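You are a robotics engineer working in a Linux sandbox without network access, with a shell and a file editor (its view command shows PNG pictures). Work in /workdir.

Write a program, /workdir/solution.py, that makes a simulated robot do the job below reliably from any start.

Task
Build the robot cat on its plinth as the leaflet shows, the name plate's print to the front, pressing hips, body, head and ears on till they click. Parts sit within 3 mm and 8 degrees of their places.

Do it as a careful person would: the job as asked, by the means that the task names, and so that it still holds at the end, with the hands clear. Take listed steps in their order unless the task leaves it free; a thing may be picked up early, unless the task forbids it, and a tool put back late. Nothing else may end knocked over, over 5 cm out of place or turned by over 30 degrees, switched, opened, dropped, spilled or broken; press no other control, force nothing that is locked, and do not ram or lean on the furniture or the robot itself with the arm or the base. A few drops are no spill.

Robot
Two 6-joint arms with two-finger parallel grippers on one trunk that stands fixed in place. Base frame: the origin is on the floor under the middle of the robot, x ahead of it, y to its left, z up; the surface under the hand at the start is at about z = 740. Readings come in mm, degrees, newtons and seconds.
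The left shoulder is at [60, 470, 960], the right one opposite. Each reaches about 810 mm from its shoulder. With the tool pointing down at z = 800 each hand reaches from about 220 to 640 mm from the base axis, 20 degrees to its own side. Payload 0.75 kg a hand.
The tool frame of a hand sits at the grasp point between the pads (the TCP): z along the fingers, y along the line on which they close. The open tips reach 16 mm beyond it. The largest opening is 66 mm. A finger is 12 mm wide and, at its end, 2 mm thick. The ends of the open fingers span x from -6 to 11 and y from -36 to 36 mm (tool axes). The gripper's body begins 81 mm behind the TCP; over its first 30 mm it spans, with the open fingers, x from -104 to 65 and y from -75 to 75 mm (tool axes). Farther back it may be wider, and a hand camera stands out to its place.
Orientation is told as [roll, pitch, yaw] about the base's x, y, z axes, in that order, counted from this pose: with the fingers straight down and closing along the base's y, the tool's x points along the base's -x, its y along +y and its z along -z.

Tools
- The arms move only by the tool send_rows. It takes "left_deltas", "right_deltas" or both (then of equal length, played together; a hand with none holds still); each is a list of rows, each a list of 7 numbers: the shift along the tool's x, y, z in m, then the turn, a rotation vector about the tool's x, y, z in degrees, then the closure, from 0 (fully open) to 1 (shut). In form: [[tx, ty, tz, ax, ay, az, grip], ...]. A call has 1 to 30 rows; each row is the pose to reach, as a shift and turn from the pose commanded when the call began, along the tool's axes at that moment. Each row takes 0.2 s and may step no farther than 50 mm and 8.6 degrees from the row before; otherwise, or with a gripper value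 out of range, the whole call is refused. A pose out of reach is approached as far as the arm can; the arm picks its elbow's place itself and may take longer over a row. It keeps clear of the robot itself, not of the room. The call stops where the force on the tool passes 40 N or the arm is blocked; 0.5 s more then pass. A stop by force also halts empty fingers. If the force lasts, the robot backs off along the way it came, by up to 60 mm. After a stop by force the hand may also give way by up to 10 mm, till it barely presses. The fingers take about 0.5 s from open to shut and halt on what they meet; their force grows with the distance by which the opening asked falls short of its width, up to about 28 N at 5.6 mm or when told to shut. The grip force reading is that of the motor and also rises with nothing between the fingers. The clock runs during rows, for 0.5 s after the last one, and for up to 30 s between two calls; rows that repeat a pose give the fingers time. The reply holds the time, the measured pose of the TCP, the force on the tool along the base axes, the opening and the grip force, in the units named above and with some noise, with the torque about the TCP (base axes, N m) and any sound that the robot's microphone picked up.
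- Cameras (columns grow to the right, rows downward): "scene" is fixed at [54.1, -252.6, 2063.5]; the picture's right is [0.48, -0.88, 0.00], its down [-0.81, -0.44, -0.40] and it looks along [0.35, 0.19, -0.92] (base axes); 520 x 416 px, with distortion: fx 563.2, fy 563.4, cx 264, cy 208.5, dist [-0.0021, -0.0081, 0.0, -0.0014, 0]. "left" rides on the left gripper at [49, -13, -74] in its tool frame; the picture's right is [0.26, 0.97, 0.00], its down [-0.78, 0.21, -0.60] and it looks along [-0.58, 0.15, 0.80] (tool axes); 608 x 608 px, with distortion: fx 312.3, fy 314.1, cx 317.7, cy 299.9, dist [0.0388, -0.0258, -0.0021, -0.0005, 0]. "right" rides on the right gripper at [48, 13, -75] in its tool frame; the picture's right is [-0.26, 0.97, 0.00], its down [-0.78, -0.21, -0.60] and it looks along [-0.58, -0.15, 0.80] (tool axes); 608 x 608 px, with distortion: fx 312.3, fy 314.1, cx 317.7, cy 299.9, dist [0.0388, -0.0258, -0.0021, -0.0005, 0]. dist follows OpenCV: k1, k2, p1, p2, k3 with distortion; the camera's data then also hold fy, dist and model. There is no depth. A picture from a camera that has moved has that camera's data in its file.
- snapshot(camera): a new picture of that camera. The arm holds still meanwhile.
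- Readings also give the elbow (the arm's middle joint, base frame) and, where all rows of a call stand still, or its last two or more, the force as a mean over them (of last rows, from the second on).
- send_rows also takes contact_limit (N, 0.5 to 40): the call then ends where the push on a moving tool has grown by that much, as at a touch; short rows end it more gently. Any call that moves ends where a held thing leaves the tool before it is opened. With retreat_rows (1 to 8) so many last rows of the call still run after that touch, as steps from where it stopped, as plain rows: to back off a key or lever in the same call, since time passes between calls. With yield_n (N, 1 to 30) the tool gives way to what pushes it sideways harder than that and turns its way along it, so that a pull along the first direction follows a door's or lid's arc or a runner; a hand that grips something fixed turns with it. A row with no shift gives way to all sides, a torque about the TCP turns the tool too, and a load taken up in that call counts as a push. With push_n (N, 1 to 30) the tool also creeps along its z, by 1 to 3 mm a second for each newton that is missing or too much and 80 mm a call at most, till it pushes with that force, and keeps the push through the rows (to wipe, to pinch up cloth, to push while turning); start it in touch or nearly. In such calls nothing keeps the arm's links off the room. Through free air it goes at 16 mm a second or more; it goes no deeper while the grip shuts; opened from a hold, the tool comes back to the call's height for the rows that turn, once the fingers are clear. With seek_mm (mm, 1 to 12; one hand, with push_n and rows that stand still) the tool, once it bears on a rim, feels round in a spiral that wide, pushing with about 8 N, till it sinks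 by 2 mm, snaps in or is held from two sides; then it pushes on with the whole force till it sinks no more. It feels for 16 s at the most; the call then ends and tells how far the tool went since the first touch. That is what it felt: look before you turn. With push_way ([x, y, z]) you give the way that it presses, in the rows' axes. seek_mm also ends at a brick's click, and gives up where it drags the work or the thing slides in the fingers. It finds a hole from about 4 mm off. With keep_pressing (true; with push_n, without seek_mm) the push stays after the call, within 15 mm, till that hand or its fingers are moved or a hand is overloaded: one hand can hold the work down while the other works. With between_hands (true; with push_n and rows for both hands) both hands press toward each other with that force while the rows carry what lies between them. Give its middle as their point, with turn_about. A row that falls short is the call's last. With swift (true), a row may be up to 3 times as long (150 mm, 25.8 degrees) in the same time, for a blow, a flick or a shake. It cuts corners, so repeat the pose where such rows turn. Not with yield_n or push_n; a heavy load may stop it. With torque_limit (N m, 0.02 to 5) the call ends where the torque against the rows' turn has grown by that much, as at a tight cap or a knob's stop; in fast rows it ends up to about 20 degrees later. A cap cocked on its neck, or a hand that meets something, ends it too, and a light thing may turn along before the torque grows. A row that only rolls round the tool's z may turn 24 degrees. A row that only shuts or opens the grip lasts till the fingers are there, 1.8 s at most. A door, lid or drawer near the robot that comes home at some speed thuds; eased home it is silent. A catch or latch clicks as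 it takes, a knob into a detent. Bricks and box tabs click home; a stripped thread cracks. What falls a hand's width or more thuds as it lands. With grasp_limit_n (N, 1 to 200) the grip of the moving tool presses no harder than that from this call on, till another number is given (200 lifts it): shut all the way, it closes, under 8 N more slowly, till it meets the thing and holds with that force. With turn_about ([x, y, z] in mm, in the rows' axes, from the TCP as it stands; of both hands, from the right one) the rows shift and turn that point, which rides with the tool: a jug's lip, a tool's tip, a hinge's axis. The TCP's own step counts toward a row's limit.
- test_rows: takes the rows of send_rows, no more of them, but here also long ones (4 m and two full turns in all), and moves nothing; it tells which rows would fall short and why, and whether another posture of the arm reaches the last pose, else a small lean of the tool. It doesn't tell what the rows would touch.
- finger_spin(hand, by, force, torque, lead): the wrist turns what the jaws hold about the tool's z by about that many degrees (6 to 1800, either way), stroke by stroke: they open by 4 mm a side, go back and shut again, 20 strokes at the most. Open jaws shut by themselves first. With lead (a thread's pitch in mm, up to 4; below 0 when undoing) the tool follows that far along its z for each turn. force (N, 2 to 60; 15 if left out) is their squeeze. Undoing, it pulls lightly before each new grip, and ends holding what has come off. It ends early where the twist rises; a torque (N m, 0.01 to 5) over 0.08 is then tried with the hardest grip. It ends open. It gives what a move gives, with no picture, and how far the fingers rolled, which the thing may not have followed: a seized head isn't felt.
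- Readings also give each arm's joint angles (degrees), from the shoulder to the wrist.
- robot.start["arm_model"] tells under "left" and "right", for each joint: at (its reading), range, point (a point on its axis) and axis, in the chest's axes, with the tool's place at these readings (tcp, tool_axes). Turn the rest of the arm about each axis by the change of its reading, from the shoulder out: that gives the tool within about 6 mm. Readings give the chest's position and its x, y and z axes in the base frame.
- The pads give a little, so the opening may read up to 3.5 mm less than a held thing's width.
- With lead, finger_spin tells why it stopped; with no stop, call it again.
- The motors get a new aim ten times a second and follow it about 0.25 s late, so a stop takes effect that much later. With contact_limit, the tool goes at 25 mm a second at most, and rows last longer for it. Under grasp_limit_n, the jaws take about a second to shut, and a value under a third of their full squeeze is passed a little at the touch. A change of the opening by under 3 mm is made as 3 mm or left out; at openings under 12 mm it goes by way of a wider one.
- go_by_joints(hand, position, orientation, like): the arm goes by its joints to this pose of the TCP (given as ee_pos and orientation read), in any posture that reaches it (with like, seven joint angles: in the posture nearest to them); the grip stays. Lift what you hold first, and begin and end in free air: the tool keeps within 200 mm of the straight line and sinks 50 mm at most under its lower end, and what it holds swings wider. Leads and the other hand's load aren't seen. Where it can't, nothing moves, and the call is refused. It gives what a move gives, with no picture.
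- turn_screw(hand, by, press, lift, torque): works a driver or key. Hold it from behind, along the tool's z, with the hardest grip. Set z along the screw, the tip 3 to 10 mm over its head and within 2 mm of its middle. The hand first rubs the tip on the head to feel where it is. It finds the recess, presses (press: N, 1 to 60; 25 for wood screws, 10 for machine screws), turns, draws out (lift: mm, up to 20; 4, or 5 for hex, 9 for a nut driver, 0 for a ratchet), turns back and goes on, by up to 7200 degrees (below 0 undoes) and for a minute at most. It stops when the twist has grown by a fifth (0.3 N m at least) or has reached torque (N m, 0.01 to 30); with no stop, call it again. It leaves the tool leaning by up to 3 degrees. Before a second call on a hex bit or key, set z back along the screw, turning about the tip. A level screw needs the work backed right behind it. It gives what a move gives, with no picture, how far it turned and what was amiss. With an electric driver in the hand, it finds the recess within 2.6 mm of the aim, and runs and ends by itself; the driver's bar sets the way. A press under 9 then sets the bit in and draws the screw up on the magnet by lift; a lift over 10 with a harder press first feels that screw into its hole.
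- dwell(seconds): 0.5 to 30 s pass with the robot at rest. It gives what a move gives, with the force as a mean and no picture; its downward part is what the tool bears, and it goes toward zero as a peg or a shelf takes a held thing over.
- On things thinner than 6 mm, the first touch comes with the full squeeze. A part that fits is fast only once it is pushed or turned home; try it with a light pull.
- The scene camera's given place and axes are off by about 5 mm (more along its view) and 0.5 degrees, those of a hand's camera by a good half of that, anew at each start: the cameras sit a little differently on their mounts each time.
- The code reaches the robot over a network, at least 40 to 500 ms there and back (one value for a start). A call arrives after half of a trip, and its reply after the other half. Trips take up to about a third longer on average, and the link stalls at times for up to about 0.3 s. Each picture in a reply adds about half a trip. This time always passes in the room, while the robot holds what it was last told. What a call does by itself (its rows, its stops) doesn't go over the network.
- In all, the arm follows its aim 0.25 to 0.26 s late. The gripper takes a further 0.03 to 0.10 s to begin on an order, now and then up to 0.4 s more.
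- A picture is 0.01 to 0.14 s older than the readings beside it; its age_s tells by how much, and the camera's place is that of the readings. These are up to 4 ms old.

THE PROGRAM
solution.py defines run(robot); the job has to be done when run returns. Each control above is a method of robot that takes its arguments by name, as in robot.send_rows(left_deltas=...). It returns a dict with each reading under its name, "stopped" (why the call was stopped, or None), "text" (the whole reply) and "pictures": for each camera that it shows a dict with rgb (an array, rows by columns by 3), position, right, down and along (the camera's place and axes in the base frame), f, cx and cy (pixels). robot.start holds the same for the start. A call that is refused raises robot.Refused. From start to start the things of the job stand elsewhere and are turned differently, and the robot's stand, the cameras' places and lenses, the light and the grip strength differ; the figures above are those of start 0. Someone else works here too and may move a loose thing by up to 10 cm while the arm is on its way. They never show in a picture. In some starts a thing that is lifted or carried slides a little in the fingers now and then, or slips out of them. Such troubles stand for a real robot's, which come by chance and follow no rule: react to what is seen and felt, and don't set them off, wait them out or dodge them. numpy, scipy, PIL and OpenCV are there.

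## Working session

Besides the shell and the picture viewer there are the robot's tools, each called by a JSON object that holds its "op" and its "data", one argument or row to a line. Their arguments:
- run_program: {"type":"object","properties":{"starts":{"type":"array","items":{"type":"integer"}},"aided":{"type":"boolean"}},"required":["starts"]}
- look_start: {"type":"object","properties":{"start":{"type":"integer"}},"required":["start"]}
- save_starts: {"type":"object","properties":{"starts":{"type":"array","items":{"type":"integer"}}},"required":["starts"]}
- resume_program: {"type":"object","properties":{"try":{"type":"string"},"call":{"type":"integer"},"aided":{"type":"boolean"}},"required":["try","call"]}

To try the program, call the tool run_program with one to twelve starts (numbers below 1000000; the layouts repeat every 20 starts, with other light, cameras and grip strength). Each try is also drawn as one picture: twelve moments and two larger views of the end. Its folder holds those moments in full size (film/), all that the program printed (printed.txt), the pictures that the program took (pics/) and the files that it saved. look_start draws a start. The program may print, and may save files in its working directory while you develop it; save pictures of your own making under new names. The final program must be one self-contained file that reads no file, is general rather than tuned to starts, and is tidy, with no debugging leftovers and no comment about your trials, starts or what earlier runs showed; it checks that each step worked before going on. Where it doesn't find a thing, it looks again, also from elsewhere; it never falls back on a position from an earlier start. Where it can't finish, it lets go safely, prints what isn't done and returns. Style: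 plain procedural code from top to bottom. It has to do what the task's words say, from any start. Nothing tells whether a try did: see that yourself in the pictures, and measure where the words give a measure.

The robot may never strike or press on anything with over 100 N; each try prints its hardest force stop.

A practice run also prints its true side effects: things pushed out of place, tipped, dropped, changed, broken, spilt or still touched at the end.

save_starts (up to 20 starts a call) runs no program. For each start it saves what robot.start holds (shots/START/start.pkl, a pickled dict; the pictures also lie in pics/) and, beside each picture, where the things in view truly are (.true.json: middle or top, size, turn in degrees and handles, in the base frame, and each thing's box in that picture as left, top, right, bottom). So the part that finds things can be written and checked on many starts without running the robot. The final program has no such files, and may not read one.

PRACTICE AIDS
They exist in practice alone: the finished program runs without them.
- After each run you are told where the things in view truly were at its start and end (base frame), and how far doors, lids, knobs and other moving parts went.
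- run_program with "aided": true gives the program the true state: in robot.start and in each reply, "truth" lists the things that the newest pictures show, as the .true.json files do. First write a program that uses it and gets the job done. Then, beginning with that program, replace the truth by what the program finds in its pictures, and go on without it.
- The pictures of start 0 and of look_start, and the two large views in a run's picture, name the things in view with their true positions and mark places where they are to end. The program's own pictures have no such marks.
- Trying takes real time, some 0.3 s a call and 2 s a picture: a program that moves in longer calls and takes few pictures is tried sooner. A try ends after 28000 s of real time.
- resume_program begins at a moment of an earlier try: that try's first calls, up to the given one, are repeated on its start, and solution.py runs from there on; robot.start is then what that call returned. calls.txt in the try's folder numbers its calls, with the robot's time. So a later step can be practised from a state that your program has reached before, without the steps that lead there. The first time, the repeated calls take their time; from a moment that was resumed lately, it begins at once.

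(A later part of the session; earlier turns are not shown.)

```bash
cd /workdir && cat src/j_carry.py src/k_fetch.py src/l_build.py src/z_run.py
```

```text
# ---------------------------------------------------------------- picking up and setting down

def see_held(job, arm, view):
    """Measures how the part sits in the fingers, where it may have slid or turned, and tells whether it is seen there."""
    part, tool = arm["part"], tool_of(arm)
    across = tool[:3, 1]
    down = unit(across * across[2] - UP)
    axes = np.kron(np.eye(2), np.array([np.cross(across, down), across, down]).T)
    best = (None, -1.0, 0)
    for spread, angles in (([0.7, 0.4, 2.5, 0.7, 1.2, 0.7], [0]), ([3, 0.5, 3, 1.5, 6, 1.5], range(-180, 180, 15))):
        starts = [motion(np.r_[down * far, across * angle], apply(tool, PAD)) @ part["pose"]
                  for far in (0, 5, 11) for angle in angles]
        fitted = max((fit_part(job, part, start, [view], axes * spread, 20) for start in starts), key=worth_of)
        best = fitted if fitted[1] > best[1] + 0.12 else best
        if best[1] > 0.68:
            break
    pose, share, count = best
    DEBUG("held", part["kind"], step_to(arm["hold"], inverse(tool) @ pose), np.array([share, count, arm["gap"]]), "SLID" * (len(angles) > 1), "pic", view["id"])
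    if share < 0.55 or count < 15:
        return False
    part["pose"], arm["hold"] = pose, inverse(tool) @ pose
    return True


def check_hold(job, carry, view):
    arm = carry["arm"]
    if not see_held(job, arm, view):
        raise RuntimeError(f"the {arm['part']['kind']} is not seen in the fingers")
    slid = step_to(carry["grasp"] @ shift(*PAD), inverse(arm["hold"]) @ shift(*PAD))
    if np.linalg.norm(slid[:3]) > 8 or np.linalg.norm(slid[3:]) > 10:
        raise RuntimeError(f"the {arm['part']['kind']} has slid in the fingers")


def see_lying(job, part, view, poses):
    """Measures from close by where a part lies, which is expected at one of these poses."""
    pose, share, count = max((fit_part(job, part, pose, [view], (3, 3, 0, 0, 0, 5), 20) for pose in poses), key=worth_of)
    DEBUG("lying", part["kind"], step_to(part["pose"], pose)[[0, 1, 5]], round(share, 2), count, "pic", view["id"])
    if share < 0.55 or count < 15:
        raise RuntimeError(f"the {part['kind']} is not where it was")
    part["pose"] = pose


def grasp_part(job, part, carry):
    """Brings the fingers round a part and shuts them."""
    arm, grasp = carry["arm"], carry["grasp"]
    part["pose"] = carry["start"]
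    park(job, job["arms"][OTHER[arm["hand"]]])
    set_gap(job, arm, carry["width"] + SPARE)
    above = way_out(arm, part["pose"] @ grasp, boxes_of(part["model"], part["pose"]), LIFT - 2)[-1]
    travel(job, arm, tool_at(arm, above))
    views = [take_view(job, "scene"), take_view(job, arm["hand"])]
    see_lying(job, part, views[1], [part["pose"]])
    watch(job, views)
    goal = part["pose"] @ grasp
    settle(job, arm, backed_off(goal, LIFT - 2), 3.0)
    miss = settle(job, arm, goal, 1.5)
    DEBUG("at grasp", step_to(goal, tool_of(arm)))
    if miss > 4:
        raise RuntimeError(f"the fingers do not get round the {part['kind']}")
    set_gap(job, arm, 0)
    DEBUG("shut", step_to(goal, tool_of(arm)), "gap", arm["gap"], "of", carry["width"])
    off = step_to(np.eye(4), inverse(tool_of(arm)) @ goal) * [1, 0, 1, 0, 1, 0]
    arm.update(part=part, hold=motion(off, np.zeros(3)) @ inverse(grasp), width=arm["gap"], origin=part["pose"])
    if arm["gap"] < EMPTY:
        raise RuntimeError(f"the fingers missed the {part['kind']}")


def pick_up(job, part, carry):
    arm = carry["arm"]
    grasp_part(job, part, carry)
    if not -5 < arm["gap"] - carry["width"] < 2.5:
        raise RuntimeError(f"the {part['kind']} sits askew in the fingers")
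    arm["aloft"] = True
    move(job, arm, shift(0, 0, max(LIFT - 2, HOVER[part["kind"]] * on_plinth(job, part))) @ tool_of(arm))
    check_hold(job, carry, take_view(job, arm["hand"]))


def let_go(job, arm):
    """Opens the fingers and draws them back into free air."""
    if arm["grip"] == 1:
        arm["aloft"] = False
        bear_down(job, arm, 1.0)
        arm["part"] = None
        set_gap(job, arm, arm["gap"] + SPARE + 1)
    follow(job, arm, way_out(arm, tool_of(arm), obstacles(job), 36))


def set_down(job, arm, pose):
    part = arm["part"]
    travel(job, arm, shift(0, 0, LIFT - 15) @ pose @ inverse(arm["hold"]))
    see_held(job, arm, take_view(job, arm["hand"]))
    goal = pose @ inverse(arm["hold"])
    move(job, arm, shift(0, 0, 6) @ goal)
    move(job, arm, goal, 3.0, -2.0 * UP)
    DEBUG("set down", step_to(goal, tool_of(arm)))
    let_go(job, arm)
    part["pose"] = settled(part, pose)
    see_lying(job, part, take_view(job, arm["hand"]), [part["pose"]])


def put_back(job, arm):
    """Sets the carried part down at a clear place, in whichever way suits how it sits in the fingers."""
    part = arm["part"]
    follow(job, arm, way_out(arm, tool_of(arm), obstacles(job, [part]), 0))
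    poses = spare_poses(job, part, RESTS[part["kind"]]) + [arm["origin"]]
    table = [inverse(arm["hold"])[None], np.array([arm["gap"] + 1]), np.zeros(1)]
    costs = [grasp_costs(arm, table, pose, LIFT, obstacles(job, [part]))[0] + 10 * (pose[2, 2] < 0.95) for pose in poses]
    set_down(job, arm, poses[np.argmin(costs)] if np.isfinite(min(costs)) else arm["origin"])


def free_hands(job):
    """Leaves both hands empty and in free air."""
    for arm in job["arms"].values():
        if arm["aloft"]:
            put_back(job, arm)
        elif arm["grip"] == 1 or room_along(arm, [arm["q"]], obstacles(job))[0] < 30:
            let_go(job, arm)


# ---------------------------------------------------------------- bringing things within reach

WORKPLACE = shift(390, 0, TABLE) @ turn(2, -90)


def slide(job, part, pull):
    """Slides a part over the table, and sees where it has got to."""
    arm = pull["arm"]
    grasp_part(job, part, pull)
    start = part["pose"]
    move(job, arm, pull["end"] @ inverse(start) @ tool_of(arm), 10.0, np.zeros(3))
    DEBUG("slid", step_to(pull["end"], part["pose"]), arm["gap"])
    let_go(job, arm)
    part["pose"] = motion(step_to(start, part["pose"]) * [1, 1, 0, 0, 0, 1], start[:3, 3]) @ start
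    pinch = apply(part["pose"] @ pull["grasp"], PAD)
    turned = [motion([0, 0, 0, 0, 0, yaw], pinch) @ part["pose"] for yaw in range(-72, 73, 8)]
    see_lying(job, part, take_view(job, arm["hand"]), turned)


def clear_space(job, boxes, keep):
    """Moves the loose parts that stand in these boxes elsewhere, and tells whether there were any."""
    inside = [part for part in neighbours(job, keep) if part["seat"] is None
              and room_at(apply(part["pose"], part["model"]["points"])[None], 0, boxes)[0] < 0]
    job["reserved"] = boxes
    for part in sorted(inside, key=lambda part: part["pose"][0, 3]):
        places = spare_poses(job, part, RESTS[part["kind"]][:1])
        if not places:
            raise RuntimeError(f"there is no room to put the {part['kind']} aside")
        carry = take(job, part, places, LIFT)
        set_down(job, carry["arm"], carry["end"])
    job["reserved"] = []
    return bool(inside)


def bring_in_reach(job, part):
    """Pulls a part that no good grasp reaches nearer, or else clears the way to it."""
    pull = plan_pull(job, part)
    if pull:
        DEBUG("PULL", part["kind"], pull["arm"]["hand"], step_to(pull["start"], pull["end"])[:2])
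        return slide(job, part, pull)
    home = min((SHOULDER[hand] - part["pose"][:3, 3] for hand in HANDS), key=np.linalg.norm)
    lane = shift(*part["pose"][:2, 3], TABLE) @ turn(2, heading(home))
    for half in (40, 70, 100):
        if not job["reserved"] and clear_space(job, [box(lane, (-half / 2, -half, 0), (100 + half, half, 100))], part):
            return
    raise RuntimeError(f"the {part['kind']} cannot be grasped where it lies")


def take(job, part, goals, rise):
    """Gets a part into a hand in such a way that it can go to one of the goals, and returns that carry."""
    for _ in range(10):
        carry = plan_carry(job, part, goals, rise)
        if not carry:
            bring_in_reach(job, part)
            continue
        DEBUG("TAKE", part["kind"], carry["arm"]["hand"], carry["width"], [round(np.degrees(np.arccos(-(carry[k] @ carry["grasp"])[2, 2]*.99999))) for k in ("start", "end")], 0, carry["final"])
        pick_up(job, part, carry)
        if carry["final"]:
            return carry
        set_down(job, carry["arm"], carry["end"])
    raise RuntimeError(f"no good grasp of the {part['kind']} was found")


def place_plinth(job):
    """Slides the plinth, stroke by stroke, to where both arms reach all round the cat."""
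    plinth, table = job["plinth"], GRASPS["plinth"]
    for _ in range(10):
        start = plinth["pose"]
        way = step_to(start, WORKPLACE)
        left = max(np.linalg.norm(way[:2]), 2.5 * abs(way[5]))
        if left < 20:
            return
        poses = [motion(way * share, start[:3, 3]) @ start for share in np.linspace(min(40 / left, 1), 1, 5)]
        clear_space(job, [box(pose, (-90, -80, 0), (90, 80, 40)) for pose in poses], plinth)
        end = motion(way * min(75 / left, 1 + 8 / left), start[:3, 3]) @ start
        costs = cost_table(job, plinth, table, [start, end], LIFT, obstacles(job, [plinth])).sum(0)
        if np.isinf(costs.min()):
            raise RuntimeError("the plinth cannot be grasped")
        DEBUG("STROKE", way[[0, 1, 5]], costs.min())
        slide(job, plinth, dict(grasp_of(job, table, costs.argmin()), start=start, end=end))
    raise RuntimeError("the plinth does not come along")


# ---------------------------------------------------------------- putting parts on

def see_stack(job, view, kind, seat):
    """Fits the plinth with all that is on it to a view, most closely what bears this kind of part.

    Returns the seat's pose as this view has it.
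    """
    plinth = job["plinth"]
    expected = plinth["pose"] @ seat
    free = {"stack": freedom(expected[:3, 3], (1.8, 1.8, 0.5, 0.2, 0.2, 1.0))}
    items = [dict(item_of(part), free=free, weight=1.0 if part["kind"] == BEARER[kind] else 0.25) for part in stack_of(job)]
    items += [item_of(part) for part in neighbours(job, None, plinth["pose"][:3, 3], 300.0) if part["seat"] is None]
    result = fit([view], items, 14)
    support, count = result["support"].sum(), result["count"].sum()
    change = step_to(expected, result["poses"][0] @ seat)
    DEBUG("stack", change, round(support / max(count, 1), 2), count, "pic", view["id"])
    if support < 0.45 * count:
        if count > 60:
            raise RuntimeError("the plinth is not where it was")
        return expected
    move_stack(job, motion(change * [1, 1, 0, 0, 0, 1], expected[:3, 3]) @ plinth["pose"])
    return result["poses"][0] @ seat


def engage(job, carry, seat):
    """Brings the held part onto the tip of its peg, and returns the tool pose at which it will be home."""
    arm = carry["arm"]
    kind = arm["part"]["kind"]
    for offset in ((0, 0), (0, 0), (1.5, 0), (-1.5, 0), (0, 1.5), (0, -1.5)):
        view = take_view(job, arm["hand"])
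        check_hold(job, carry, view)
        home = shift(*offset, 0) @ see_stack(job, view, kind, seat) @ inverse(arm["hold"])
        settle(job, arm, shift(0, 0, HOVER[kind] - 2) @ home, 2.5)
        miss = settle(job, arm, shift(0, 0, DEPTH[kind] + 3.5) @ home, 0.8)
        DEBUG("above", step_to(shift(0, 0, DEPTH[kind] + 3.5) @ home, tool_of(arm)))
        for force in (1.0, 3.0) if miss < 2.5 else ():
            move(job, arm, shift(0, 0, DEPTH[kind] - 7) @ home, 2.5, -force * UP)
            x, y, z = step_to(shift(0, 0, DEPTH[kind]) @ home, tool_of(arm))[:3]
            DEBUG("tried", step_to(shift(0, 0, DEPTH[kind]) @ home, tool_of(arm)))
            if np.hypot(x, y) > 4.5:
                break
            if z < -4.5:
                return home
        move(job, arm, shift(0, 0, HOVER[kind]) @ home)
    raise RuntimeError(f"the {kind} does not find its peg")


def lower(job, arm, home):
    """Slides the engaged part down its peg, as far as a light push takes it."""
    left = 6.5 if arm["part"]["kind"] in CLICKS else 1.5
    for force in (1, 5, 10):
        x, y, z = step_to(home, tool_of(arm))[:3]
        if force > 1 and z < left:
            break
        move(job, arm, shift(x, y, min(z - 2, 0)) @ home, np.clip(z / 5, 0.8, 5), -force * UP)
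        DEBUG("pushed", force, step_to(home, tool_of(arm)), job["clicked"])


def press(job, arm, home):
    """Presses the part down harder and harder till it clicks, or the fingers slide on it."""
    for force in (12, 15, 18, 20, 22, 24, 26, 28, 30, 32, 34):
        if job["clicked"] or tool_of(arm)[2, 3] < home[2, 3] - 6:
            break
        try:
            bear_down(job, arm, force)
        except RuntimeError as trouble:
            print("While pressing,", trouble)
        DEBUG("pressed", force, step_to(home, tool_of(arm)), job["clicked"])


def at_seat(part, pose, at):
    off = step_to(at, pose)
    return np.hypot(*off[:2]) < 2.5 and abs(off[2]) < 2.2 and np.linalg.norm(off[3:5 if part["kind"] == "leg" else 6]) < 5


def sits(job, part, at, views):
    """Whether the views show a part at its seat."""
    pose, share, count = fit_part(job, part, at, views, (0.6, 0.6, 3, 1, 1, 2), 16)
    DEBUG("SITS", part["kind"], step_to(at, pose), round(share, 2), count, "pic", views[0]["id"], TRUE(job, part, inverse(job["plinth"]["pose"]) @ at))
    return share > 0.5 and count > 10 and at_seat(part, pose, at)


def put_on(job, part, seat):
    """Takes a part to its seat, presses it home and checks it."""
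    kind, plinth = part["kind"], job["plinth"]
    carry = take(job, part, alike(part, plinth["pose"] @ seat), HOVER[kind] + 3)
    arm, seat = carry["arm"], inverse(plinth["pose"]) @ carry["end"]
    travel(job, arm, shift(0, 0, HOVER[kind]) @ carry["end"] @ inverse(arm["hold"]))
    MARK(job, "hover " + kind)
    job["clicked"] = False
    home = engage(job, carry, seat)
    arm["aloft"] = False
    try:
        lower(job, arm, home)
        if kind in CLICKS:
            press(job, arm, home)
    finally:
        if kind in CLICKS and job["clicked"]:
            part["seat"] = seat
    let_go(job, arm)
    part["pose"] = plinth["pose"] @ seat
    if kind in CLICKS and part["seat"] is None:
        raise RuntimeError(f"the {kind} has not clicked")
    view = take_view(job, arm["hand"])
    if not sits(job, part, see_stack(job, view, kind, seat), [view]) and kind not in CLICKS:
        views = [view for side in (-1, 1) for view in look_at(job, middle_of(part), plinth["pose"][:3, :3] @ [side, -1, 1], 170)]
        if not sits(job, part, plinth["pose"] @ seat, views):
            raise RuntimeError(f"the {kind} does not sit in its place")
    part.update(seat=seat, pose=plinth["pose"] @ seat)


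def add_part(job, kind, seat):
    """Puts on the loose part of a kind that lies most to the seat's side, unless one has fallen onto the plinth."""
    loose = [part for part in neighbours(job, None) if part["kind"] == kind and part["seat"] is None]
    if not loose:
        raise RuntimeError(f"the {kind} is not found")
    at, side = job["plinth"]["pose"] @ seat, job["plinth"]["pose"][:3, 0] * np.sign(seat[0, 3])
    part = max(loose, key=lambda part: (on_plinth(job, part), middle_of(part) @ side))
    if kind not in CLICKS and any(at_seat(part, pose, at) for pose in alike(part, part["pose"])):
        part.update(seat=seat, pose=at)
    else:
        put_on(job, part, seat)


# ---------------------------------------------------------------- the job

MOST_SETBACKS = 7


def new_job(robot):
    kinds = ["plinth"] + [kind for kind, _ in STEPS]
    parts = [dict(kind=kind, model=model, pose=None, seat=np.eye(4) if kind == "plinth" else None, alarms=0,
                  tries=np.zeros(2 * len(HOLDS[kind]))) for kind, model in MODELS.items() for _ in range(kinds.count(kind))]
    return dict(robot=robot, arms={hand: new_arm(robot.start, hand) for hand in HANDS}, parts=parts, plinth=parts[0],
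                gains={name: white_balance(picture) for name, picture in robot.start["pictures"].items()},
                scene=camera_reading(robot.start["pictures"]["scene"]), reserved=[], clicked=False, surveyed=False, setbacks=0)


def steps_left(job):
    return STEPS[len(stack_of(job)) - 1:]


def build(job):
    if len(stack_of(job)) == 1:
        place_plinth(job)
    for kind, seat in steps_left(job):
        MARK(job, "next " + kind)
        add_part(job, kind, seat)
        job["setbacks"] = 0


def check_cat(job):
    """Looks the finished cat over from three sides, and returns the parts that are not seen in their places."""
    pose = job["plinth"]["pose"]
    views = [view for side in ([-1, 0.3, 0.6], [0, -1, 0.5], [1, 0.3, 0.6])
             for view in look_at(job, apply(pose, 125 * UP), pose[:3, :3] @ side, 260)]
    return [part["kind"] for part in stack_of(job) if not sits(job, part, part["pose"], views)]


def run(robot):
    job, doubtful = new_job(robot), []
    while job["setbacks"] < MOST_SETBACKS:
        try:
            free_hands(job)
            take_stock(job)
            MARK(job, "stock")
            build(job)
            doubtful = check_cat(job)
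            break
        except (RuntimeError, robot.Refused) as trouble:
            print("Setback:", trouble)
            MARK(job, "SETBACK " + str(trouble))
            job.update(setbacks=job["setbacks"] + 1, reserved=[])
    try:
        free_hands(job)
        for arm in job["arms"].values():
            park(job, arm)
    except (RuntimeError, robot.Refused) as trouble:
        print("The hands are not clear:", trouble)
    if steps_left(job):
        print("Not put on:", ", ".join(kind for kind, _ in steps_left(job)))
    elif doubtful:
        print("Put on, but not seen in place at the end:", ", ".join(doubtful))
    else:
        print("The cat is built.")
```

```bash
cd /workdir && grep -E "SITS|pressed|SETBACK|tried" runs/014_start62/out.txt | cut -c1-190; cat dev/rec.py
```

```text
 205.9 == MARK SETBACK the plate is not where it was call 118 pic 38 cpu 22
 298.2 tried [-0.3   0.44 -9.09 -0.06  0.   -0.08]
 304.0 SITS plate [ 0.17 -0.26 -0.33  0.23  0.49 -0.25] 1.0 113.0 pic 55 TRUE [-0.16  0.99 -0.3 ] yaw 0 tilt 0 plinth [389.0, -2.0] -91.0
 324.5 tried [ -0.12   0.48 -10.64   0.35   0.15   0.08]
 332.6 SITS boot [-0.01  0.33  0.67 -0.51 -0.32 -0.18] 0.99 130.0 pic 60 TRUE [ 0.04 -0.38  0.04] yaw 0 tilt 0 plinth [389.0, -2.0] -91.0
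 355.0 tried [-0.34 -0.38 -7.65 -0.12  0.17  0.06]
 363.1 SITS boot [ 0.42  0.18  0.75  0.64 -0.01  0.07] 0.98 121.0 pic 65 TRUE [ 0.03  0.38 -0.11] yaw 0 tilt 0 plinth [389.0, -2.0] -91.0
 391.1 tried [-1.02  0.37 -9.35  0.1   0.01 -0.1 ]
 397.6 SITS leg [-0.39 -0.54  0.27 -0.4  -0.12  0.54] 0.99 130.0 pic 70 TRUE [ 0.86 -0.37 -0.27] yaw -77 tilt 0 plinth [389.0, -2.0] -91.0
 426.0 tried [-0.53 -0.84 -8.3  -0.05  0.13  0.12]
 432.7 SITS leg [-0.46 -0.92  0.58  0.19 -0.23  0.08] 0.98 107.0 pic 75 TRUE [-0.82 -0.52 26.11] yaw -179 tilt 0 plinth [389.0, -2.0] -91.0
 455.9 tried [ 0.32  0.55 -9.85  0.09  0.13  0.06]
 458.8 pressed 12 [ 0.35  0.33  1.33  0.   -0.36 -0.12] False
 460.2 pressed 15 [ 0.15  0.71  1.45  0.1  -0.45 -0.19] False
 461.6 pressed 18 [-0.01  0.63  0.28 -0.08 -0.74 -0.4 ] True
 465.9 SITS hips [ 0.01  0.03  0.11  0.07 -0.09 -0.25] 0.88 414.0 pic 80 TRUE [ 0.6   0.01 -0.21] yaw 0 tilt 0 plinth [389.0, -2.0] -91.0
 494.2 tried [-0.01  0.2  -7.04  0.19 -0.11 -0.08]
 501.3 SITS tail [-0.07 -0.46  0.13  0.05 -0.05  0.06] 0.93 138.0 pic 85 TRUE [ 1.11 -0.47 -0.35] yaw 0 tilt 0 plinth [389.0, -2.0] -91.0
 528.4 tried [ -0.24   0.64 -12.04   0.2    0.32  -0.08]
 531.0 pressed 12 [-0.63  1.11  1.5  -0.29 -0.06 -0.02] False
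 532.4 pressed 15 [-0.55  1.51  1.5  -0.39 -0.06 -0.03] False
 533.9 pressed 18 [-0.39  1.21  0.67 -0.59 -0.07 -0.05] True
 538.5 SITS body [-0.04  0.51  0.62 -0.04  0.03  0.07] 0.8 241.0 pic 90 TRUE [-0.14 -0.   -0.63] yaw -1 tilt 0 plinth [389.0, -2.0] -91.0
 560.0 tried [ -0.41   0.27 -11.63   0.31   0.22   0.29]
 566.9 SITS arm [-0.1  -0.51 -0.27 -0.48 -0.05  0.04] 0.98 165.0 pic 95 TRUE [-0.25 -0.23 -1.04] yaw -0 tilt 0 plinth [389.0, -2.0] -91.0
 591.4 tried [ 0.09 -0.43 -9.99 -0.15  0.22  0.03]
 598.3 SITS arm [-0.41  0.54 -0.24  0.9  -0.07 -0.03] 0.88 161.0 pic 100 TRUE [ 0.47 -0.21 -0.92] yaw -0 tilt 1 plinth [389.0, -2.0] -91.0
 622.1 tried [ 0.31 -0.02 -4.54 -0.09 -0.16  0.21]
 628.3 SITS collar [ 0.52 -0.4  -0.64  0.09  0.08  0.06] 0.96 165.0 pic 105 TRUE [ 0.93  0.02 -1.01] yaw -1 tilt 0 plinth [389.0, -2.0] -91.0
 647.9 tried [ 0.02  0.29 -5.17  0.12 -0.11 -0.02]
 651.1 pressed 12 [ 0.16  0.27  4.09  0.33  0.07 -0.2 ] False
 652.5 pressed 15 [-0.35 -0.14  1.51  0.24  0.07 -0.28] True
 657.1 SITS head [-0.2  -0.22  0.4  -0.08  0.21 -0.01] 0.93 282.0 pic 110 TRUE [-0.15  0.   -1.25] yaw -0 tilt 1 plinth [389.0, -2.0] -91.0
 683.5 tried [-0.08  0.03 -4.86  0.1   0.15  0.05]
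 686.8 pressed 12 [-1.    2.41 -1.42  0.69  0.35  0.17] False
 688.2 pressed 15 [-0.9   2.51 -1.6   0.69  0.25  0.19] False
 689.6 pressed 18 [-0.9   2.62 -1.7   0.69  0.25  0.28] False
 691.8 pressed 20 [-0.6   3.04 -2.33  0.48  0.34  0.43] True
 696.3 SITS ear [ 0.21  0.34 -4.16 -1.07  0.82 -0.05] 0.87 55.0 pic 115 TRUE [-3.15 -0.41 -1.64] yaw 1 tilt 3 plinth [389.0, -2.0] -91.0
 727.6 tried [-0.56  0.86 -8.01 -0.28  0.25 -0.  ]
 730.3 pressed 12 [-0.62 -1.56 -0.93 -0.88  0.17 -0.12] False
 731.8 pressed 15 [-0.21 -2.37 -1.32 -0.98  0.17 -0.22] False
 733.2 pressed 18 [-0.   -2.78 -2.22 -1.17  0.28 -0.21] True
 737.7 SITS ear [ 0.18 -0.14 -2.88  0.83  0.31  0.06] 0.96 56.0 pic 120 TRUE [ 2.88 -0.6  -1.12] yaw -1 tilt 2 plinth [389.0, -2.0] -91.0
 772.1 SITS plinth [ 0.37  1.14 -0.14 -0.03  0.16  0.48] 0.93 276.0 pic 121 TRUE [0. 0. 0.] yaw 0 tilt 0 plinth [389.0, -2.0] -91.0
 772.1 SITS head [ 0.35  1.19  1.2   1.67 -0.08  0.56] 0.99 358.0 pic 121 TRUE [0.86 0.02 0.  ] yaw -1 tilt 2 plinth [389.0, -2.0] -91.0
 772.1 SITS hips [ 0.6   1.14  0.44 -0.6   0.06  0.06] 0.96 159.0 pic 121 TRUE [0.6  0.01 0.  ] yaw 0 tilt 0 plinth [389.0, -2.0] -91.0
 772.1 SITS boot [0.8  1.38 0.41 0.24 0.81 0.82] 0.94 112.0 pic 121 TRUE [0.03 0.38 0.  ] yaw 0 tilt 0 plinth [389.0, -2.0] -91.0
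 772.1 SITS boot [ 0.22  1.07  0.27 -0.15 -0.06  0.7 ] 0.97 88.0 pic 121 TRUE [ 0.04 -0.38  0.  ] yaw 0 tilt 0 plinth [389.0, -2.0] -91.0
 772.1 SITS collar [ 0.41  1.16  0.71 -0.05  0.29 -0.7 ] 1.0 92.0 pic 121 TRUE [-0.07 -0.    0.  ] yaw -1 tilt 0 plinth [389.0, -2.0] -91.0
 772.1 SITS plate [ 0.51  0.23  0.12 -0.57 -0.69  0.17] 1.0 174.0 pic 121 TRUE [0.86 0.01 0.  ] yaw 0 tilt 0 plinth [389.0, -2.0] -91.0
 772.1 SITS arm [-0.16  1.25  0.65  1.23  0.27 -1.48] 1.0 175.0 pic 121 TRUE [ 0.47 -0.22  0.  ] yaw -1 tilt 1 plinth [389.0, -2.0] -91.0
 772.1 SITS arm [ 0.74  1.04  0.16 -1.   -0.56  0.96] 0.9 154.0 pic 121 TRUE [-0.25 -0.23  0.  ] yaw -1 tilt 1 plinth [389.0, -2.0] -91.0
 772.1 SITS tail [ 0.19  1.26  0.33  0.7  -0.17  1.71] 0.89 195.0 pic 121 TRUE [ 0.11 -0.49  0.  ] yaw 0 tilt 0 plinth [389.0, -2.0] -91.0
 772.1 SITS ear [-0.13 -0.78  0.8   1.88 -0.05 -0.24] 0.99 140.0 pic 121 TRUE [ 2.87 -0.6   0.  ] yaw -1 tilt 2 plinth [389.0, -2.0] -91.0
 772.1 SITS ear [-0.59 -0.76  2.13  1.16  1.26  1.41] 0.98 168.0 pic 121 TRUE [ 2.86 -0.3   1.  ] yaw 0 tilt 2 plinth [389.0, -2.0] -91.0
 772.1 SITS body [ 0.51  1.02  0.55 -0.07 -0.01 -0.38] 0.97 284.0 pic 121 TRUE [-0.14 -0.    0.  ] yaw -1 tilt 0 plinth [389.0, -2.0] -91.0
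 772.1 SITS leg [ 0.29  0.17 -0.11 -0.27  0.15  0.14] 0.9 51.0 pic 121 TRUE [ 0.86 -0.37  0.  ] yaw -77 tilt 0 plinth [389.0, -2.0] -91.0
 772.1 SITS leg [ 0.15  0.54  0.22  0.21 -0.04  0.09] 0.98 46.0 pic 121 TRUE [-0.78 -0.54 26.  ] yaw -179 tilt 0 plinth [389.0, -2.0] -91.0
# ---- dev recording
import pickle as _pk, time as _tm, traceback as _tb, copy as _cp
np.set_printoptions(precision=2,suppress=True,linewidth=220)
_OUT=open('out.txt','w');_LOG=[];_S={'t':0,'job':None,'pic':0,'calls':0,'truth':None}
def DEBUG(*a): print('%6.1f'%_S['t'],*a,file=_OUT,flush=True)
def _strip(r):
    r=dict(r);r['pictures']={k:{a:b for a,b in v.items() if a!='rgb'} for k,v in r.get('pictures',{}).items()};return r
def _state(job):
    P=job['parts'];ix=lambda p:None if p is None else [i for i,o in enumerate(P) if o is p][0]
    return _cp.deepcopy(dict({k:v for k,v in job.items() if k not in('robot','arms','parts','plinth','views')},parts=[{k:v for k,v in p.items() if k!='model'} for p in P],arms={h:dict(a,part=ix(a['part'])) for h,a in job['arms'].items()}))
def _restore(robot,st):
    job=_cp.deepcopy(st);job['robot']=robot
    for p in job['parts']: p['model']=MODELS[p['kind']]
    job['plinth']=job['parts'][0]
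    for a in job['arms'].values(): a['part']=None if a['part'] is None else job['parts'][a['part']]
    return job
class _Rec:
    def __init__(s,r): s.r=r;s.start=r.start;s.Refused=r.Refused;_LOG.append(('start',{},_strip(r.start)))
    def __getattr__(s,n):
        def f(**k):
            r=getattr(s.r,n)(**k);_S['calls']+=1;_LOG.append((n,k,_strip(r)));_S['t']=r.get('time_s',_S['t'])
            if r.get('truth'): _S['truth']=r['truth']
            x=[l for l in r['text'].split('\n') if l and not l.startswith(('stops so','left_','right_','chest','time','right joints','left joints'))]
            if n!='snapshot' and (x or r['stopped']): DEBUG('   !',n,r['stopped'],x if not r['stopped'] else [l for l in x if r['stopped'] not in l])
            return r
        return f
_take_view=take_view
def take_view(job,name):
    v=_take_view(job,name);v['id']=_S['pic'];_LOG.append(('view',dict(id=_S['pic'],name=name,t=_S['t']),_state(job)));_S['pic']+=1;return v
_send=send
def send(job,arm,commands):
    q0=arm['q']
    try: _send(job,arm,commands)
    finally: _LOG.append(('sent',dict(hand=arm['hand'],q0=q0,q=arm['q'],cmd=arm['command'],t=_S['t'],errors=arm['errors'].copy(),held=arm['part'] and arm['part']['kind']),None))
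def MARK(job,tag):
    _LOG.append(('mark',dict(tag=tag,call=_S['calls'],t=_S['t']),_state(job)));DEBUG('== MARK',tag,'call',_S['calls'],'pic',_S['pic'],'cpu',round(_tm.process_time()));_pk.dump(_LOG,open('log.pkl','wb'))
def _wrap(fn):
    def run(robot):
        try: fn(_Rec(robot))
        except Exception: DEBUG(_tb.format_exc());print(_tb.format_exc()[-400:])
        finally: DEBUG('cpu',_tm.process_time());_pk.dump(_LOG,open('log.pkl','wb'));_OUT.close()
    return run
_NAMES={'plinth':'weighted plinth','boot':'robot boot','leg':'ribbed leg','arm':'robot arm','tail':'cat tail','collar':'bell collar','plate':'name plate','hips':'hip block','body':'robot body','head':'cat head','ear':'cat ear'}
def TRUE(job,part,seat):
    T=_S['truth'] or [];c=[t for t in T if t['name']==_NAMES[part['kind']]];p=[t for t in T if 'plinth' in t['name']]
    if not c or not p: return None
    t=min(c,key=lambda t:np.linalg.norm(t['centre']-part['pose'][:3,3]));p=p[0]
    xy=apply(inverse(shift(*p['centre'][:2],740)@turn(2,p['yaw'])@seat),[*t['centre'][:2],t['foot_top_z'][0]])-[0,dict(hips=15,tail=3.5,collar=-4).get(part['kind'],0),0]
    return 'TRUE %s yaw %.0f tilt %s plinth %s %s'%(xy,wrap(t['yaw']-p['yaw']-heading(seat[:,0])),t['tilt'],p['centre'][:2],p['yaw'])
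```

```bash
cd /workdir && ls dev && cat dev/build.py && for f in dev/res*.py; do echo "## $f"; cat $f; done; cat dev/drop.py; grep MARK runs/014_start62/out.txt | tail -8
```

```text
again.py
base0.py
build.py
cal.pkl
cal0.py
cal1.py
cal2.py
cal3.py
col.py
crop.py
drop.py
ed.py
ex1.py
ex2.py
ex3.py
ex4.py
ex5.py
ex6.py
ex7.py
fing.py
fric.py
geo.py
held.py
kin.py
lay.py
lay2.py
layouts.json
leaf.py
lib.py
par.json
path0.py
pics.py
raw.py
rec.py
right.py
src_old
st.py
surv.py
t.py
t2.py
t3.py
import glob,sys,re
s=''.join(open(f).read() for f in sorted(glob.glob('/workdir/src/*.py')))
if len(sys.argv)>1 and sys.argv[1]=='final':
    s=re.sub(r'^ *(DEBUG|MARK)\(.*\n','',s,flags=re.M).rstrip()+'\n'
else:
    s+=open('/workdir/dev/rec.py').read()+''.join(open(f).read() for f in sys.argv[1:])+'\nrun=_wrap(run)\n'
    s+='_run=run\ndef run(robot): _run(robot)\n'
compile(s,'solution.py','exec');open('/workdir/solution.py','w').write(s);print(s.count('\n'),'lines')
## dev/res*.py

# deliberate drops, to practise the recovery
_D={'rng':None,'n':0}
_send2=send
def send(job,arm,commands):
    if _D['rng'] is None: _D['rng']=np.random.default_rng(int(abs(job['scene'][0,3])*1000+arm['q'][0]*100))
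    g=_D['rng']
    if arm['aloft'] and len(commands)>4 and job['setbacks']==0 and _D['n']<4:
        far=np.linalg.norm(step_to(tool_at(arm,arm['command']),tool_at(arm,commands[-1]))[:3])
        if far>30 and g.random()<0.013*len(commands):
            _D['n']+=1;k=g.integers(0,len(commands));DEBUG('DROP',arm['part']['kind'],k,len(commands),(tool_at(arm,commands[k])@arm['hold'])[:3,3])
            _send2(job,arm,commands[:k]);arm['grip']=max(0,1-(arm['gap']+12)/66);_send2(job,arm,commands[k:]);arm['grip']=1.0
            return _send2(job,arm,commands[-1:]*4)
    _send2(job,arm,commands)
MOST_SETBACKS=4
 598.3 == MARK next collar call 366 pic 101 cpu 42
 615.7 == MARK hover collar call 376 pic 104 cpu 42
 628.3 == MARK next head call 388 pic 106 cpu 43
 645.2 == MARK hover head call 398 pic 109 cpu 43
 657.1 == MARK next ear call 408 pic 111 cpu 43
 677.1 == MARK hover ear call 419 pic 114 cpu 44
 696.3 == MARK next ear call 436 pic 116 cpu 44
 719.3 == MARK hover ear call 450 pic 119 cpu 44cat: 'dev/res*.py': No such file or directory
```

```bash
cd /workdir && cat src/g_paths.py src/h_looking.py src/i_plan.py
```

```text
# ---------------------------------------------------------------- keeping clear of things

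# The table, the robot's own stand, and the far edge of the work area, where the leaflet leans.
ROOM = [box(np.eye(4), (0, -1500, 0), (1500, 1500, TABLE)), box(np.eye(4), (-300, -700, 700), (215, 700, 835)),
        box(shift(755, 0, TABLE) @ turn(1, 23), (0, -170, 0), (300, 430, 330))]
PARKED = np.array([66.0, -26.0, 121.0, 0.0, 85.0, 0.0])


def boxes_of(model, pose):
    squared = [(pose @ solid["slant"], solid["points"] @ solid["slant"][:3, :3]) for solid in model["solids"]]
    return [box(T, points.min(0), points.max(0)) for T, points in squared]


def arm_boxes(arm):
    frames = [base_of(arm) @ T for T in links(arm["hand"], arm["q"] + arm["errors"][:6])]
    return ([box(frames[1], (-40, -50, -40), (95, 50, 335)), box(frames[2], (-40, -50, -30), (40, 50, 320)),
             box(frames[6], (-25, -60, -81), (28, 60, 16))] + [box(frames[6], *ends) for ends in HOUSING])


def obstacles(job, without=()):
    parts = [part for part in job["parts"] if part["pose"] is not None and not any(part is other for other in without)]
    return ROOM + [b for part in parts for b in boxes_of(part["model"], part["pose"])]


def room_at(points, needs, boxes, most=40.0):
    """For each set of points, how far it stays from the boxes, up to a limit."""
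    room = np.full(len(points), most)
    middles = points.mean(1)
    reach = np.linalg.norm(points - middles[:, None], axis=2).max(1) + np.max(needs)
    for into, half in boxes:
        near = np.linalg.norm(np.maximum(np.abs(apply(into, middles)) - half, 0), axis=1) < reach + room
        if near.any():
            x, y, z = np.abs(into[:3, :3] @ points[near].reshape(-1, 3).T + into[:3, 3:]) - half[:, None]
            apart = np.sqrt(sum(np.maximum(d, 0) ** 2 for d in (x, y, z))) + np.minimum(np.maximum(np.maximum(x, y), z), 0)
            room[near] = np.minimum(room[near], (apart.reshape(near.sum(), -1) - needs).min(1))
    return room


def placed(poses, points):
    """Points (one set, or one for each pose) as they lie at each of these poses."""
    return points @ poses[:, :3, :3].transpose(0, 2, 1) + poses[:, None, :3, 3]


def room_of(arm, tools, gaps, boxes, most=40.0):
    """How far the gripper and the forearm stay from the boxes at each tool pose."""
    pitch, roll = np.radians(np.nan_to_num(joints_to(arm, tools))[:, 4:].T * [[1], [-SIDE[arm["hand"]]]])
    back = np.c_[np.sin(pitch) * np.cos(roll), -np.sin(pitch) * np.sin(roll), -np.cos(pitch)]
    forearm = back[:, None] * np.arange(30.0, FOREARM, 30)[:, None] - HAND_LENGTH * UP
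    probes = PROBES + PROBE_WAYS * np.reshape(gaps, (-1, 1, 1))
    return np.minimum(room_at(placed(tools, probes), PROBE_ROOM, boxes, most), room_at(placed(tools, forearm), 50, boxes, most))


def room_along(arm, path, boxes):
    """How far the arm and what it holds stay from the boxes along a joint path."""
    tools = np.array([tool_at(arm, q) for q in path])
    room = room_of(arm, tools, arm["gap"], boxes)
    if arm["part"]:
        return np.minimum(room, room_at(placed(tools @ arm["hold"], arm["part"]["model"]["dots"][::3]), 0, boxes))
    return room


def raised(arm, T, up, inward=0.0, reach=590.0):
    """The joints for a pose lifted so far, and drawn toward the shoulder at least as far as the reach demands."""
    wrist = apply(T, [0, 0, -HAND_LENGTH]) + UP * up - apply(base_of(arm), SHOULDER[arm["hand"]])
    out = np.hypot(*wrist[:2])
    inward = max(inward, out - np.sqrt(max(reach ** 2 - wrist[2] ** 2, 0)))
    return joints_to(arm, shift(*(-wrist[:2] / out * inward), up) @ T)


def backed_off(tools, distance):
    """Tool poses moved within the plane of their fingers' faces: up, and also back where they lean far over."""
    y, z, above = tools[..., :3, 1], tools[..., :3, 2], tools.copy()
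    above[..., :3, 3] += unit(UP - y * y[..., 2:] - z * np.clip(30 * (0.72 + z[..., 2:]), 0, 2)) * distance
    return above


def way_out(arm, T, boxes, least):
    """The joint path that backs the tool off from a pose till the fingers are free to open and shut."""
    path = []
    for distance in range(12, 300, 12):
        path.append(raised(arm, backed_off(T, distance), 0, 0, 601.0))
        room = min(room_along(dict(arm, gap=gap), path[-1:], boxes)[0] for gap in np.linspace(0, WIDEST, 4))
        if distance >= least and (room > 12 or not in_range(path[-1])):
            break
    return path


def swing(arm, a, b):
    """The joint path from one posture to another, in rows at full pace."""
    marks = [tool_at(arm, q) for q in np.linspace(a, b, 5)]
    steps = np.array([step_to(u, v) for u, v in zip(marks, marks[1:])])
    rows = 4 * max(np.linalg.norm(steps[:, :3], axis=1).max() / 36, np.linalg.norm(steps[:, 3:], axis=1).max() / 7)
    return list(np.linspace(a, b, int(rows) + 2)[1:])


def travel(job, arm, goal, margin=22.0):
    """Goes to a pose by the lowest way that keeps clear of everything."""
    boxes = obstacles(job, [arm["part"]]) + arm_boxes(job["arms"][OTHER[arm["hand"]]])
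    start, end = tool_of(arm), joints_to(arm, goal)
    if not in_range(end):
        raise RuntimeError(f"the {arm['hand']} arm cannot reach that far")
    detours = []
    for q, T in ((arm["q"], start), (end, goal)):
        least = min(margin, room_along(arm, [q], boxes)[0] - 3)
        vias = [(up + inward, inward, raised(arm, T, up, inward)) for up in (25, 60, 110, 170, 240) for inward in (0, 80, 160)]
        detours.append([(0, q, least)] + [(cost, via, margin) for cost, inward, via in vias if in_range(via)
                                          and room_along(arm, np.linspace(q, via, 2 + cost // 25), boxes).min()
                                          >= (least if inward else min(least, 2))])
    for first, second in sorted(itertools.product(*detours), key=lambda pair: pair[0][0] + pair[1][0]):
        between = np.linspace(first[1], second[1], 2 * len(swing(arm, first[1], second[1])) + 1)
        grown = 3.0 * np.arange(len(between))
        if (room_along(arm, between, boxes) >= np.minimum(margin, np.minimum(first[2] + grown, second[2] + grown[::-1]))).all():
            stops = [arm["q"]] + [via[1] for via in (first, second) if via[0]] + [end]
            path = [q for a, b in zip(stops, stops[1:]) for q in swing(arm, a, b)]
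            before = path[-2] if len(path) > 1 else arm["q"]
            return follow(job, arm, path[:-1] + [0.3 * before + 0.7 * end, end])
    if margin < 6:
        raise RuntimeError(f"the {arm['hand']} arm finds no free way")
    return travel(job, arm, goal, margin / 2)


def pointing(position, azimuth, tilt, roll=0.0):
    """The tool pose whose fingers lean from straight down toward an azimuth."""
    return shift(*position) @ turn(2, azimuth) @ turn(1, 180 - tilt) @ turn(2, roll)


def park(job, arm):
    """Takes an arm out of the other's way and out of the scene camera's view of the work."""
    if np.abs(arm["q"] - PARKED).max() > 4:
        travel(job, arm, tool_at(arm, PARKED))


# ---------------------------------------------------------------- looking again

SIGHTS = np.array([pointing((0, 0, 0), azimuth, tilt, roll) for azimuth in range(0, 360, 20)
                   for tilt in (5, 20, 35, 50, 65, 80) for roll in range(0, 360, 20)])
SWEEP = [(330, 330), (600, 300), (610, 90), (350, 130), (350, -130), (610, -110), (660, -300), (600, -480), (370, -400)]
PLAIN = 25.0


def look_at(job, point, way, distance):
    """A picture of a point, from as near to a direction as either hand's camera gets; in a list, empty where none does."""
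    boxes, costs, tools = obstacles(job), [], []
    lines = placed(shift(*point) @ SIGHTS, np.outer(np.arange(60, distance, 15), -UP))
    astray = np.degrees(np.arccos(np.clip(-SIGHTS[:, :3, 2] @ unit(way), -1, 1))) + 90 * (room_at(lines, 0, boxes) < 8)
    for arm in job["arms"].values():
        tools.append(shift(*point) @ SIGHTS @ shift(0, 0, -distance) @ turn(0, -12) @ inverse(eye_of(arm)))
        q = joints_to(arm, tools[-1])
        free = in_range(q) & (q[:, 2] > 38) & (q[:, 4] > 20) & (tools[-1][:, 2, 2] < -0.3)
        free[free] = room_of(arm, tools[-1][free], WIDEST, boxes) > 28
        costs.append(np.where(free, astray + np.abs(q - arm["q"]).sum(1) / 20, np.inf))
    hand, k = divmod(np.argmin(costs), len(SIGHTS))
    if np.isinf(costs[hand][k]):
        return []
    arm = job["arms"][HANDS[hand]]
    park(job, job["arms"][OTHER[arm["hand"]]])
    if arm["grip"]:
        set_gap(job, arm, WIDEST)
    travel(job, arm, tools[hand][k])
    return [take_view(job, arm["hand"])]


def middle_of(part):
    return apply(part["pose"], part["model"]["middle"])


def inspect(job, part, views, free):
    """Looks at a part from more and more sides till it is plain which way round it lies."""
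    near = [views[k] for k in views_of(views, middle_of(part), 5)]
    sides = [side for side in np.vstack([-part["pose"][:3, :3].T, part["pose"][:3, :3].T])[[1, 4, 0, 3, 2, 5]] if side[2] > -0.8]
    for side in [None] + sides:
        near += [] if side is None else look_at(job, middle_of(part), side + 0.8 * UP, 160)
        fitted, lead = best_twin(job, part, part["pose"], near, free)
        part["pose"] = fitted[0]
        DEBUG("inspect", part["kind"], len(near), np.array([*fitted[1:], lead]))
        if lead > PLAIN:
            break


def search(job, part, views):
    """Looks closely at the places where a lost part may lie, on the table or on something else, till it is found."""
    for poses, near, _ in candidates(job, part, views, ANYHOW):
        spot = apply(poses[0], part["model"]["middle"])
        close = [view for azimuth in (60, 180, 300)
                 for view in look_at(job, spot, 1.2 * UP + turn(2, azimuth + 40 * job["setbacks"])[:3, 0], 190)]
        if find(job, part, close + near, ANYHOW):
            return inspect(job, part, close + near, ANYHOW)


def stack_of(job):
    return [part for part in job["parts"] if part["seat"] is not None]


def on_plinth(job, part):
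    return (np.abs(apply(inverse(job["plinth"]["pose"]), middle_of(part))[:2]) < (75, 64)).all()


def move_stack(job, pose):
    for part in stack_of(job):
        part["pose"] = pose @ part["seat"]


def confirm(job, part, views):
    """Whether the views show a part about where it is thought to be. If so, it takes on the pose that they show."""
    if part["pose"] is None:
        return False
    near = [views[k] for k in views_of(views, middle_of(part), 5)]
    fitted = fit_part(job, part, part["pose"], near, (3, 3, 0, 0, 0, 4))
    merit = merit_of(part, fitted, near, evidence(job, part, near))
    DEBUG("  confirm", part["kind"], step_to(part["pose"], fitted[0]), np.array([*fitted[1:], merit]))
    if fitted[1] < 0.6 or merit < 0.18 and fitted[1] < 0.8:
        return False
    part["pose"] = fitted[0]
    return True


def look_again(job):
    """Looks over the whole table, and searches for the parts that are not where they were."""
    views, plinth = [take_view(job, "scene")], job["plinth"]
    way = UP + 0.3 * turn(2, 120 * job["setbacks"] + 60)[:3, 0]
    for spot in SWEEP:
        views += look_at(job, np.r_[spot, TABLE], way, 290)
    loose = [part for part in job["parts"] if part["seat"] is None]
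    if not confirm(job, plinth, views):
        plinth = dict(plinth)
        if not find(dict(job, parts=loose), plinth, views, STANDING):
            raise RuntimeError("the plinth is not found")
    move_stack(job, plinth["pose"])
    for part in loose:
        if not confirm(job, part, views):
            part["pose"] = None
    for part in loose:
        if part["pose"] is None:
            search(job, part, views)


def take_stock(job):
    """Finds out where everything is."""
    for arm in job["arms"].values():
        fix_command(job, arm)
        park(job, arm)
    if not job["surveyed"]:
        views = survey(job)
        for part in job["parts"]:
            if part["pose"] is not None:
                inspect(job, part, views, STANDING)
        if all(part["pose"] is not None for part in job["parts"]):
            return
    look_again(job)


def watch(job, views):
    """Raises where the views plainly show that a loose part is gone from its place."""
    for part in neighbours(job, None):
        near = [views[k] for k in views_of(views, middle_of(part), 2)]
        if part["seat"] is None and part["alarms"] < 2:
            score, seen = colour_score(part["model"], part["pose"][None], near, evidence(job, part, near))
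            if seen[0] > np.abs(part["model"]["facing"]).sum() / 10 and score[0] < -0.35 * seen[0]:
                DEBUG("watch", part["kind"], score / seen, fit_part(job, part, part["pose"], near, (2, 2, 0, 0, 0, 3), 7)[1:])
                if fit_part(job, part, part["pose"], near, (2, 2, 0, 0, 0, 3), 7)[1] < 0.5:
                    part["alarms"] += 1
                    raise RuntimeError(f"the {part['kind']} has been moved")


# ---------------------------------------------------------------- choosing grasps

SPARE = 11.0
LIFT = 50.0
REGRASP_COST = 5.0


def grasp_table(holds):
    """All tool poses, in a part's frame, that pinch it at these holds, with their widths and costs."""
    rows = []
    for (point, line, width, cost), flip, angle in itertools.product(holds, (90, -90), range(0, 360, 10)):
        rows.append((shift(*point) @ square_to(line) @ turn(2, angle) @ turn(0, flip) @ shift(*-PAD), width, cost))
    return [np.array(column, float) for column in zip(*rows)]


GRASPS = {kind: grasp_table(holds) for kind, holds in HOLDS.items()}
GRASPS_A_HOLD = 72


def grasp_costs(arm, table, pose, rise, boxes):
    """How awkward each grasp is for an arm with the part at a pose; infinite where it is out of reach or in the way."""
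    grasps, widths, own = table
    tools, costs = pose @ grasps, np.full(len(own), np.inf)
    low, high = joints_to(arm, tools), joints_to(arm, shift(0, 0, rise) @ tools)
    k = np.nonzero(in_range(low) & in_range(high) & (tools[:, 2, 2] < -0.3) & (np.abs(tools[:, 2, 1]) < 0.7))[0]
    room = np.full(len(own), np.inf)
    for height in (0, 12, 30, 50, 76):
        if len(k):
            gaps = np.minimum(widths[k] + SPARE, WIDEST)
            room[k] = np.minimum(room[k], room_of(arm, backed_off(tools[k], height), gaps, boxes, 6.0))
            k = k[room[k] > 1]
    tilt = np.degrees(np.arccos(np.clip(-tools[k, 2, 2], -1, 1)))
    stretch, straight_wrist = np.maximum([42, 28] - np.minimum(low[k], high[k])[:, [2, 4]], 0).T
    costs[k] = (own[k] + (tilt / 30) ** 2 + (6 - room[k]) ** 2 / 12 + (stretch / 12) ** 2 + (straight_wrist / 12) ** 2
                + (low[k, 5] / 130) ** 2)
    return costs


def cost_table(job, part, table, poses, rise, boxes):
    """The costs of all grasps of both arms, a row for each pose."""
    waiting = {hand: arm_boxes(dict(job["arms"][OTHER[hand]], q=PARKED)) for hand in HANDS}
    costs = [grasp_costs(job["arms"][hand], table, pose, rise, boxes + waiting[hand] + boxes_of(part["model"], pose))
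             for pose in poses for hand in HANDS]
    return np.reshape(costs, (len(poses), 2 * len(table[0])))


def grasp_of(job, table, column):
    hand, k = divmod(column, len(table[0]))
    return dict(arm=job["arms"][HANDS[hand]], grasp=table[0][k], width=table[1][k])


def spare_poses(job, part, lies):
    """Poses for a part at clear places near it: two places that are handy for each arm, and one that both reach."""
    grid = WORK_AREA[::4, ::4].reshape(-1, 2)
    points = np.c_[grid, np.full(len(grid), TABLE + 8)][:, None]
    size = np.linalg.norm(part["model"]["points"] - part["model"]["middle"], axis=1).max()
    room = room_at(points, size, obstacles(job, [part])[1:] + job["reserved"], 60.0)
    reaches = [np.linalg.norm(grid - SHOULDER[hand][:2], axis=1) for hand in HANDS]
    spots = []
    for reach in reaches + reaches + [np.maximum(*reaches) - 60]:
        cost = (60 - room) / 12 + np.linalg.norm(grid - part["pose"][:2, 3], axis=1) / 100 + ((reach - 440) / 90) ** 2
        cost[(room < 12) | (reach > 600)] = np.inf
        for spot in spots:
            cost[np.linalg.norm(grid - spot, axis=1) < 60] = np.inf
        if np.isfinite(cost.min()):
            spots.append(grid[cost.argmin()])
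    return [shift(*spot, 0) @ turn(2, yaw) @ lie for spot in spots for lie in lies for yaw in range(0, 360, 30)]


def lowered(part, pose):
    """A pose shifted up or down till the part just touches the table."""
    return shift(0, 0, TABLE - apply(pose, part["model"]["points"])[:, 2].min()) @ pose


def settled(part, pose):
    """The pose into which a part sinks back when it is let go on an edge."""
    up = pose[:3, :3] @ max((lie[2, :3] for lie in RESTS[part["kind"]]), key=lambda way: way @ pose[2, :3])
    points = apply(pose, part["model"]["points"])
    return lowered(part, motion(np.r_[0, 0, 0, np.degrees(np.arcsin(np.cross(up, UP)))], points[points[:, 2].argmin()]) @ pose)


def plan_carry(job, part, goals, rise):
    """The first carry on the best way to take a part to one of the goals, by way of the table if need be, or None."""
    table, boxes = GRASPS[part["kind"]], obstacles(job, [part])
    starts, ends = alike(part, part["pose"]), list(goals)
    taking, direct = cost_table(job, part, table, starts, LIFT, boxes), 2 * cost_table(job, part, table, ends, rise, boxes)
    lies = RESTS[part["kind"]][:1 if max(pose[2, 2] for pose in starts) > 0.95 else None]
    leans = [lowered(part, turn(axis, angle) @ shift(0, 0, -TABLE) @ lie) for lie in lies for axis in (0, 1) for angle in (-16, 16)]
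    leaving, between = direct, direct[:0]
    for ways, enough in ((lies, taking.min() + direct.min() + REGRASP_COST), (leans[:4], 1000), (leans[4:], 1000)):
        if (taking.min(0) + leaving.min(0)).min() > enough and np.isfinite(taking.min() + direct.min()):
            stops = spare_poses(job, part, ways)
            ends, between = ends + stops, np.vstack([between, cost_table(job, part, table, stops, LIFT, boxes)])
            for _ in range(4):
                onward = (between + leaving.min(0)).min(1, keepdims=True) + REGRASP_COST
                leaving = np.vstack([direct, between + onward])
    totals = taking.min(0) + leaving.min(0) + np.repeat(part["tries"], GRASPS_A_HOLD)
    best = totals.argmin()
    if np.isinf(totals[best]):
        return None
    part["tries"][best // GRASPS_A_HOLD] += 1
    end = leaving[:, best].argmin()
    return dict(grasp_of(job, table, best), start=starts[taking[:, best].argmin()], end=ends[end], final=end < len(goals))


def pinches(part):
    """Grasps of each piece of a part from all round. It may turn in them, so they serve only to pull it."""
    holds = []
    for solid, yaw in itertools.product(part["model"]["solids"], range(0, 180, 15)):
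        line = turn(2, yaw)[:3, 0] @ part["pose"][:3, :3]
        width = np.ptp(solid["points"] @ line)
        aside = np.linalg.norm(part["pose"][:2, :3] @ (solid["middle"] - part["model"]["middle"]))
        if width < WIDEST - 7 and solid["colour"] == part["model"]["paint"]:
            holds.append((solid["middle"] + 2 * part["pose"][2, :3], line, width, aside / 10))
    return grasp_table(holds)


def plan_pull(job, part):
    """How to slide a part that is too far off for a good grasp toward an arm, or None."""
    table, boxes, start = pinches(part), obstacles(job, [part]), part["pose"]
    costs = cost_table(job, part, table, [start], LIFT, boxes)[0]
    for column in [k for k in np.argsort(costs)[:12] if np.isfinite(costs[k])]:
        pull = grasp_of(job, table, column)
        home = SHOULDER[pull["arm"]["hand"]] - start[:3, 3]
        points = np.vstack([part["model"]["dots"], apply(pull["grasp"], PROBES + PROBE_WAYS * (pull["width"] + SPARE))])
        ways = sorted(itertools.product((70, 50, 30), range(-60, 61, 15)), key=lambda w: -w[0] * np.cos(np.radians(w[1])))
        for length, aside in ways if np.hypot(*home[:2]) > 560 else []:
            poses = np.array([shift(*turn(2, heading(home) + aside)[:3, 0] * far) @ start for far in range(10, length + 1, 10)])
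            if room_at(placed(poses, points), 0, boxes[1:]).min() > 6 and in_range(joints_to(pull["arm"], poses @ pull["grasp"])).all():
                return dict(pull, start=start, end=poses[-1])
    return None
```

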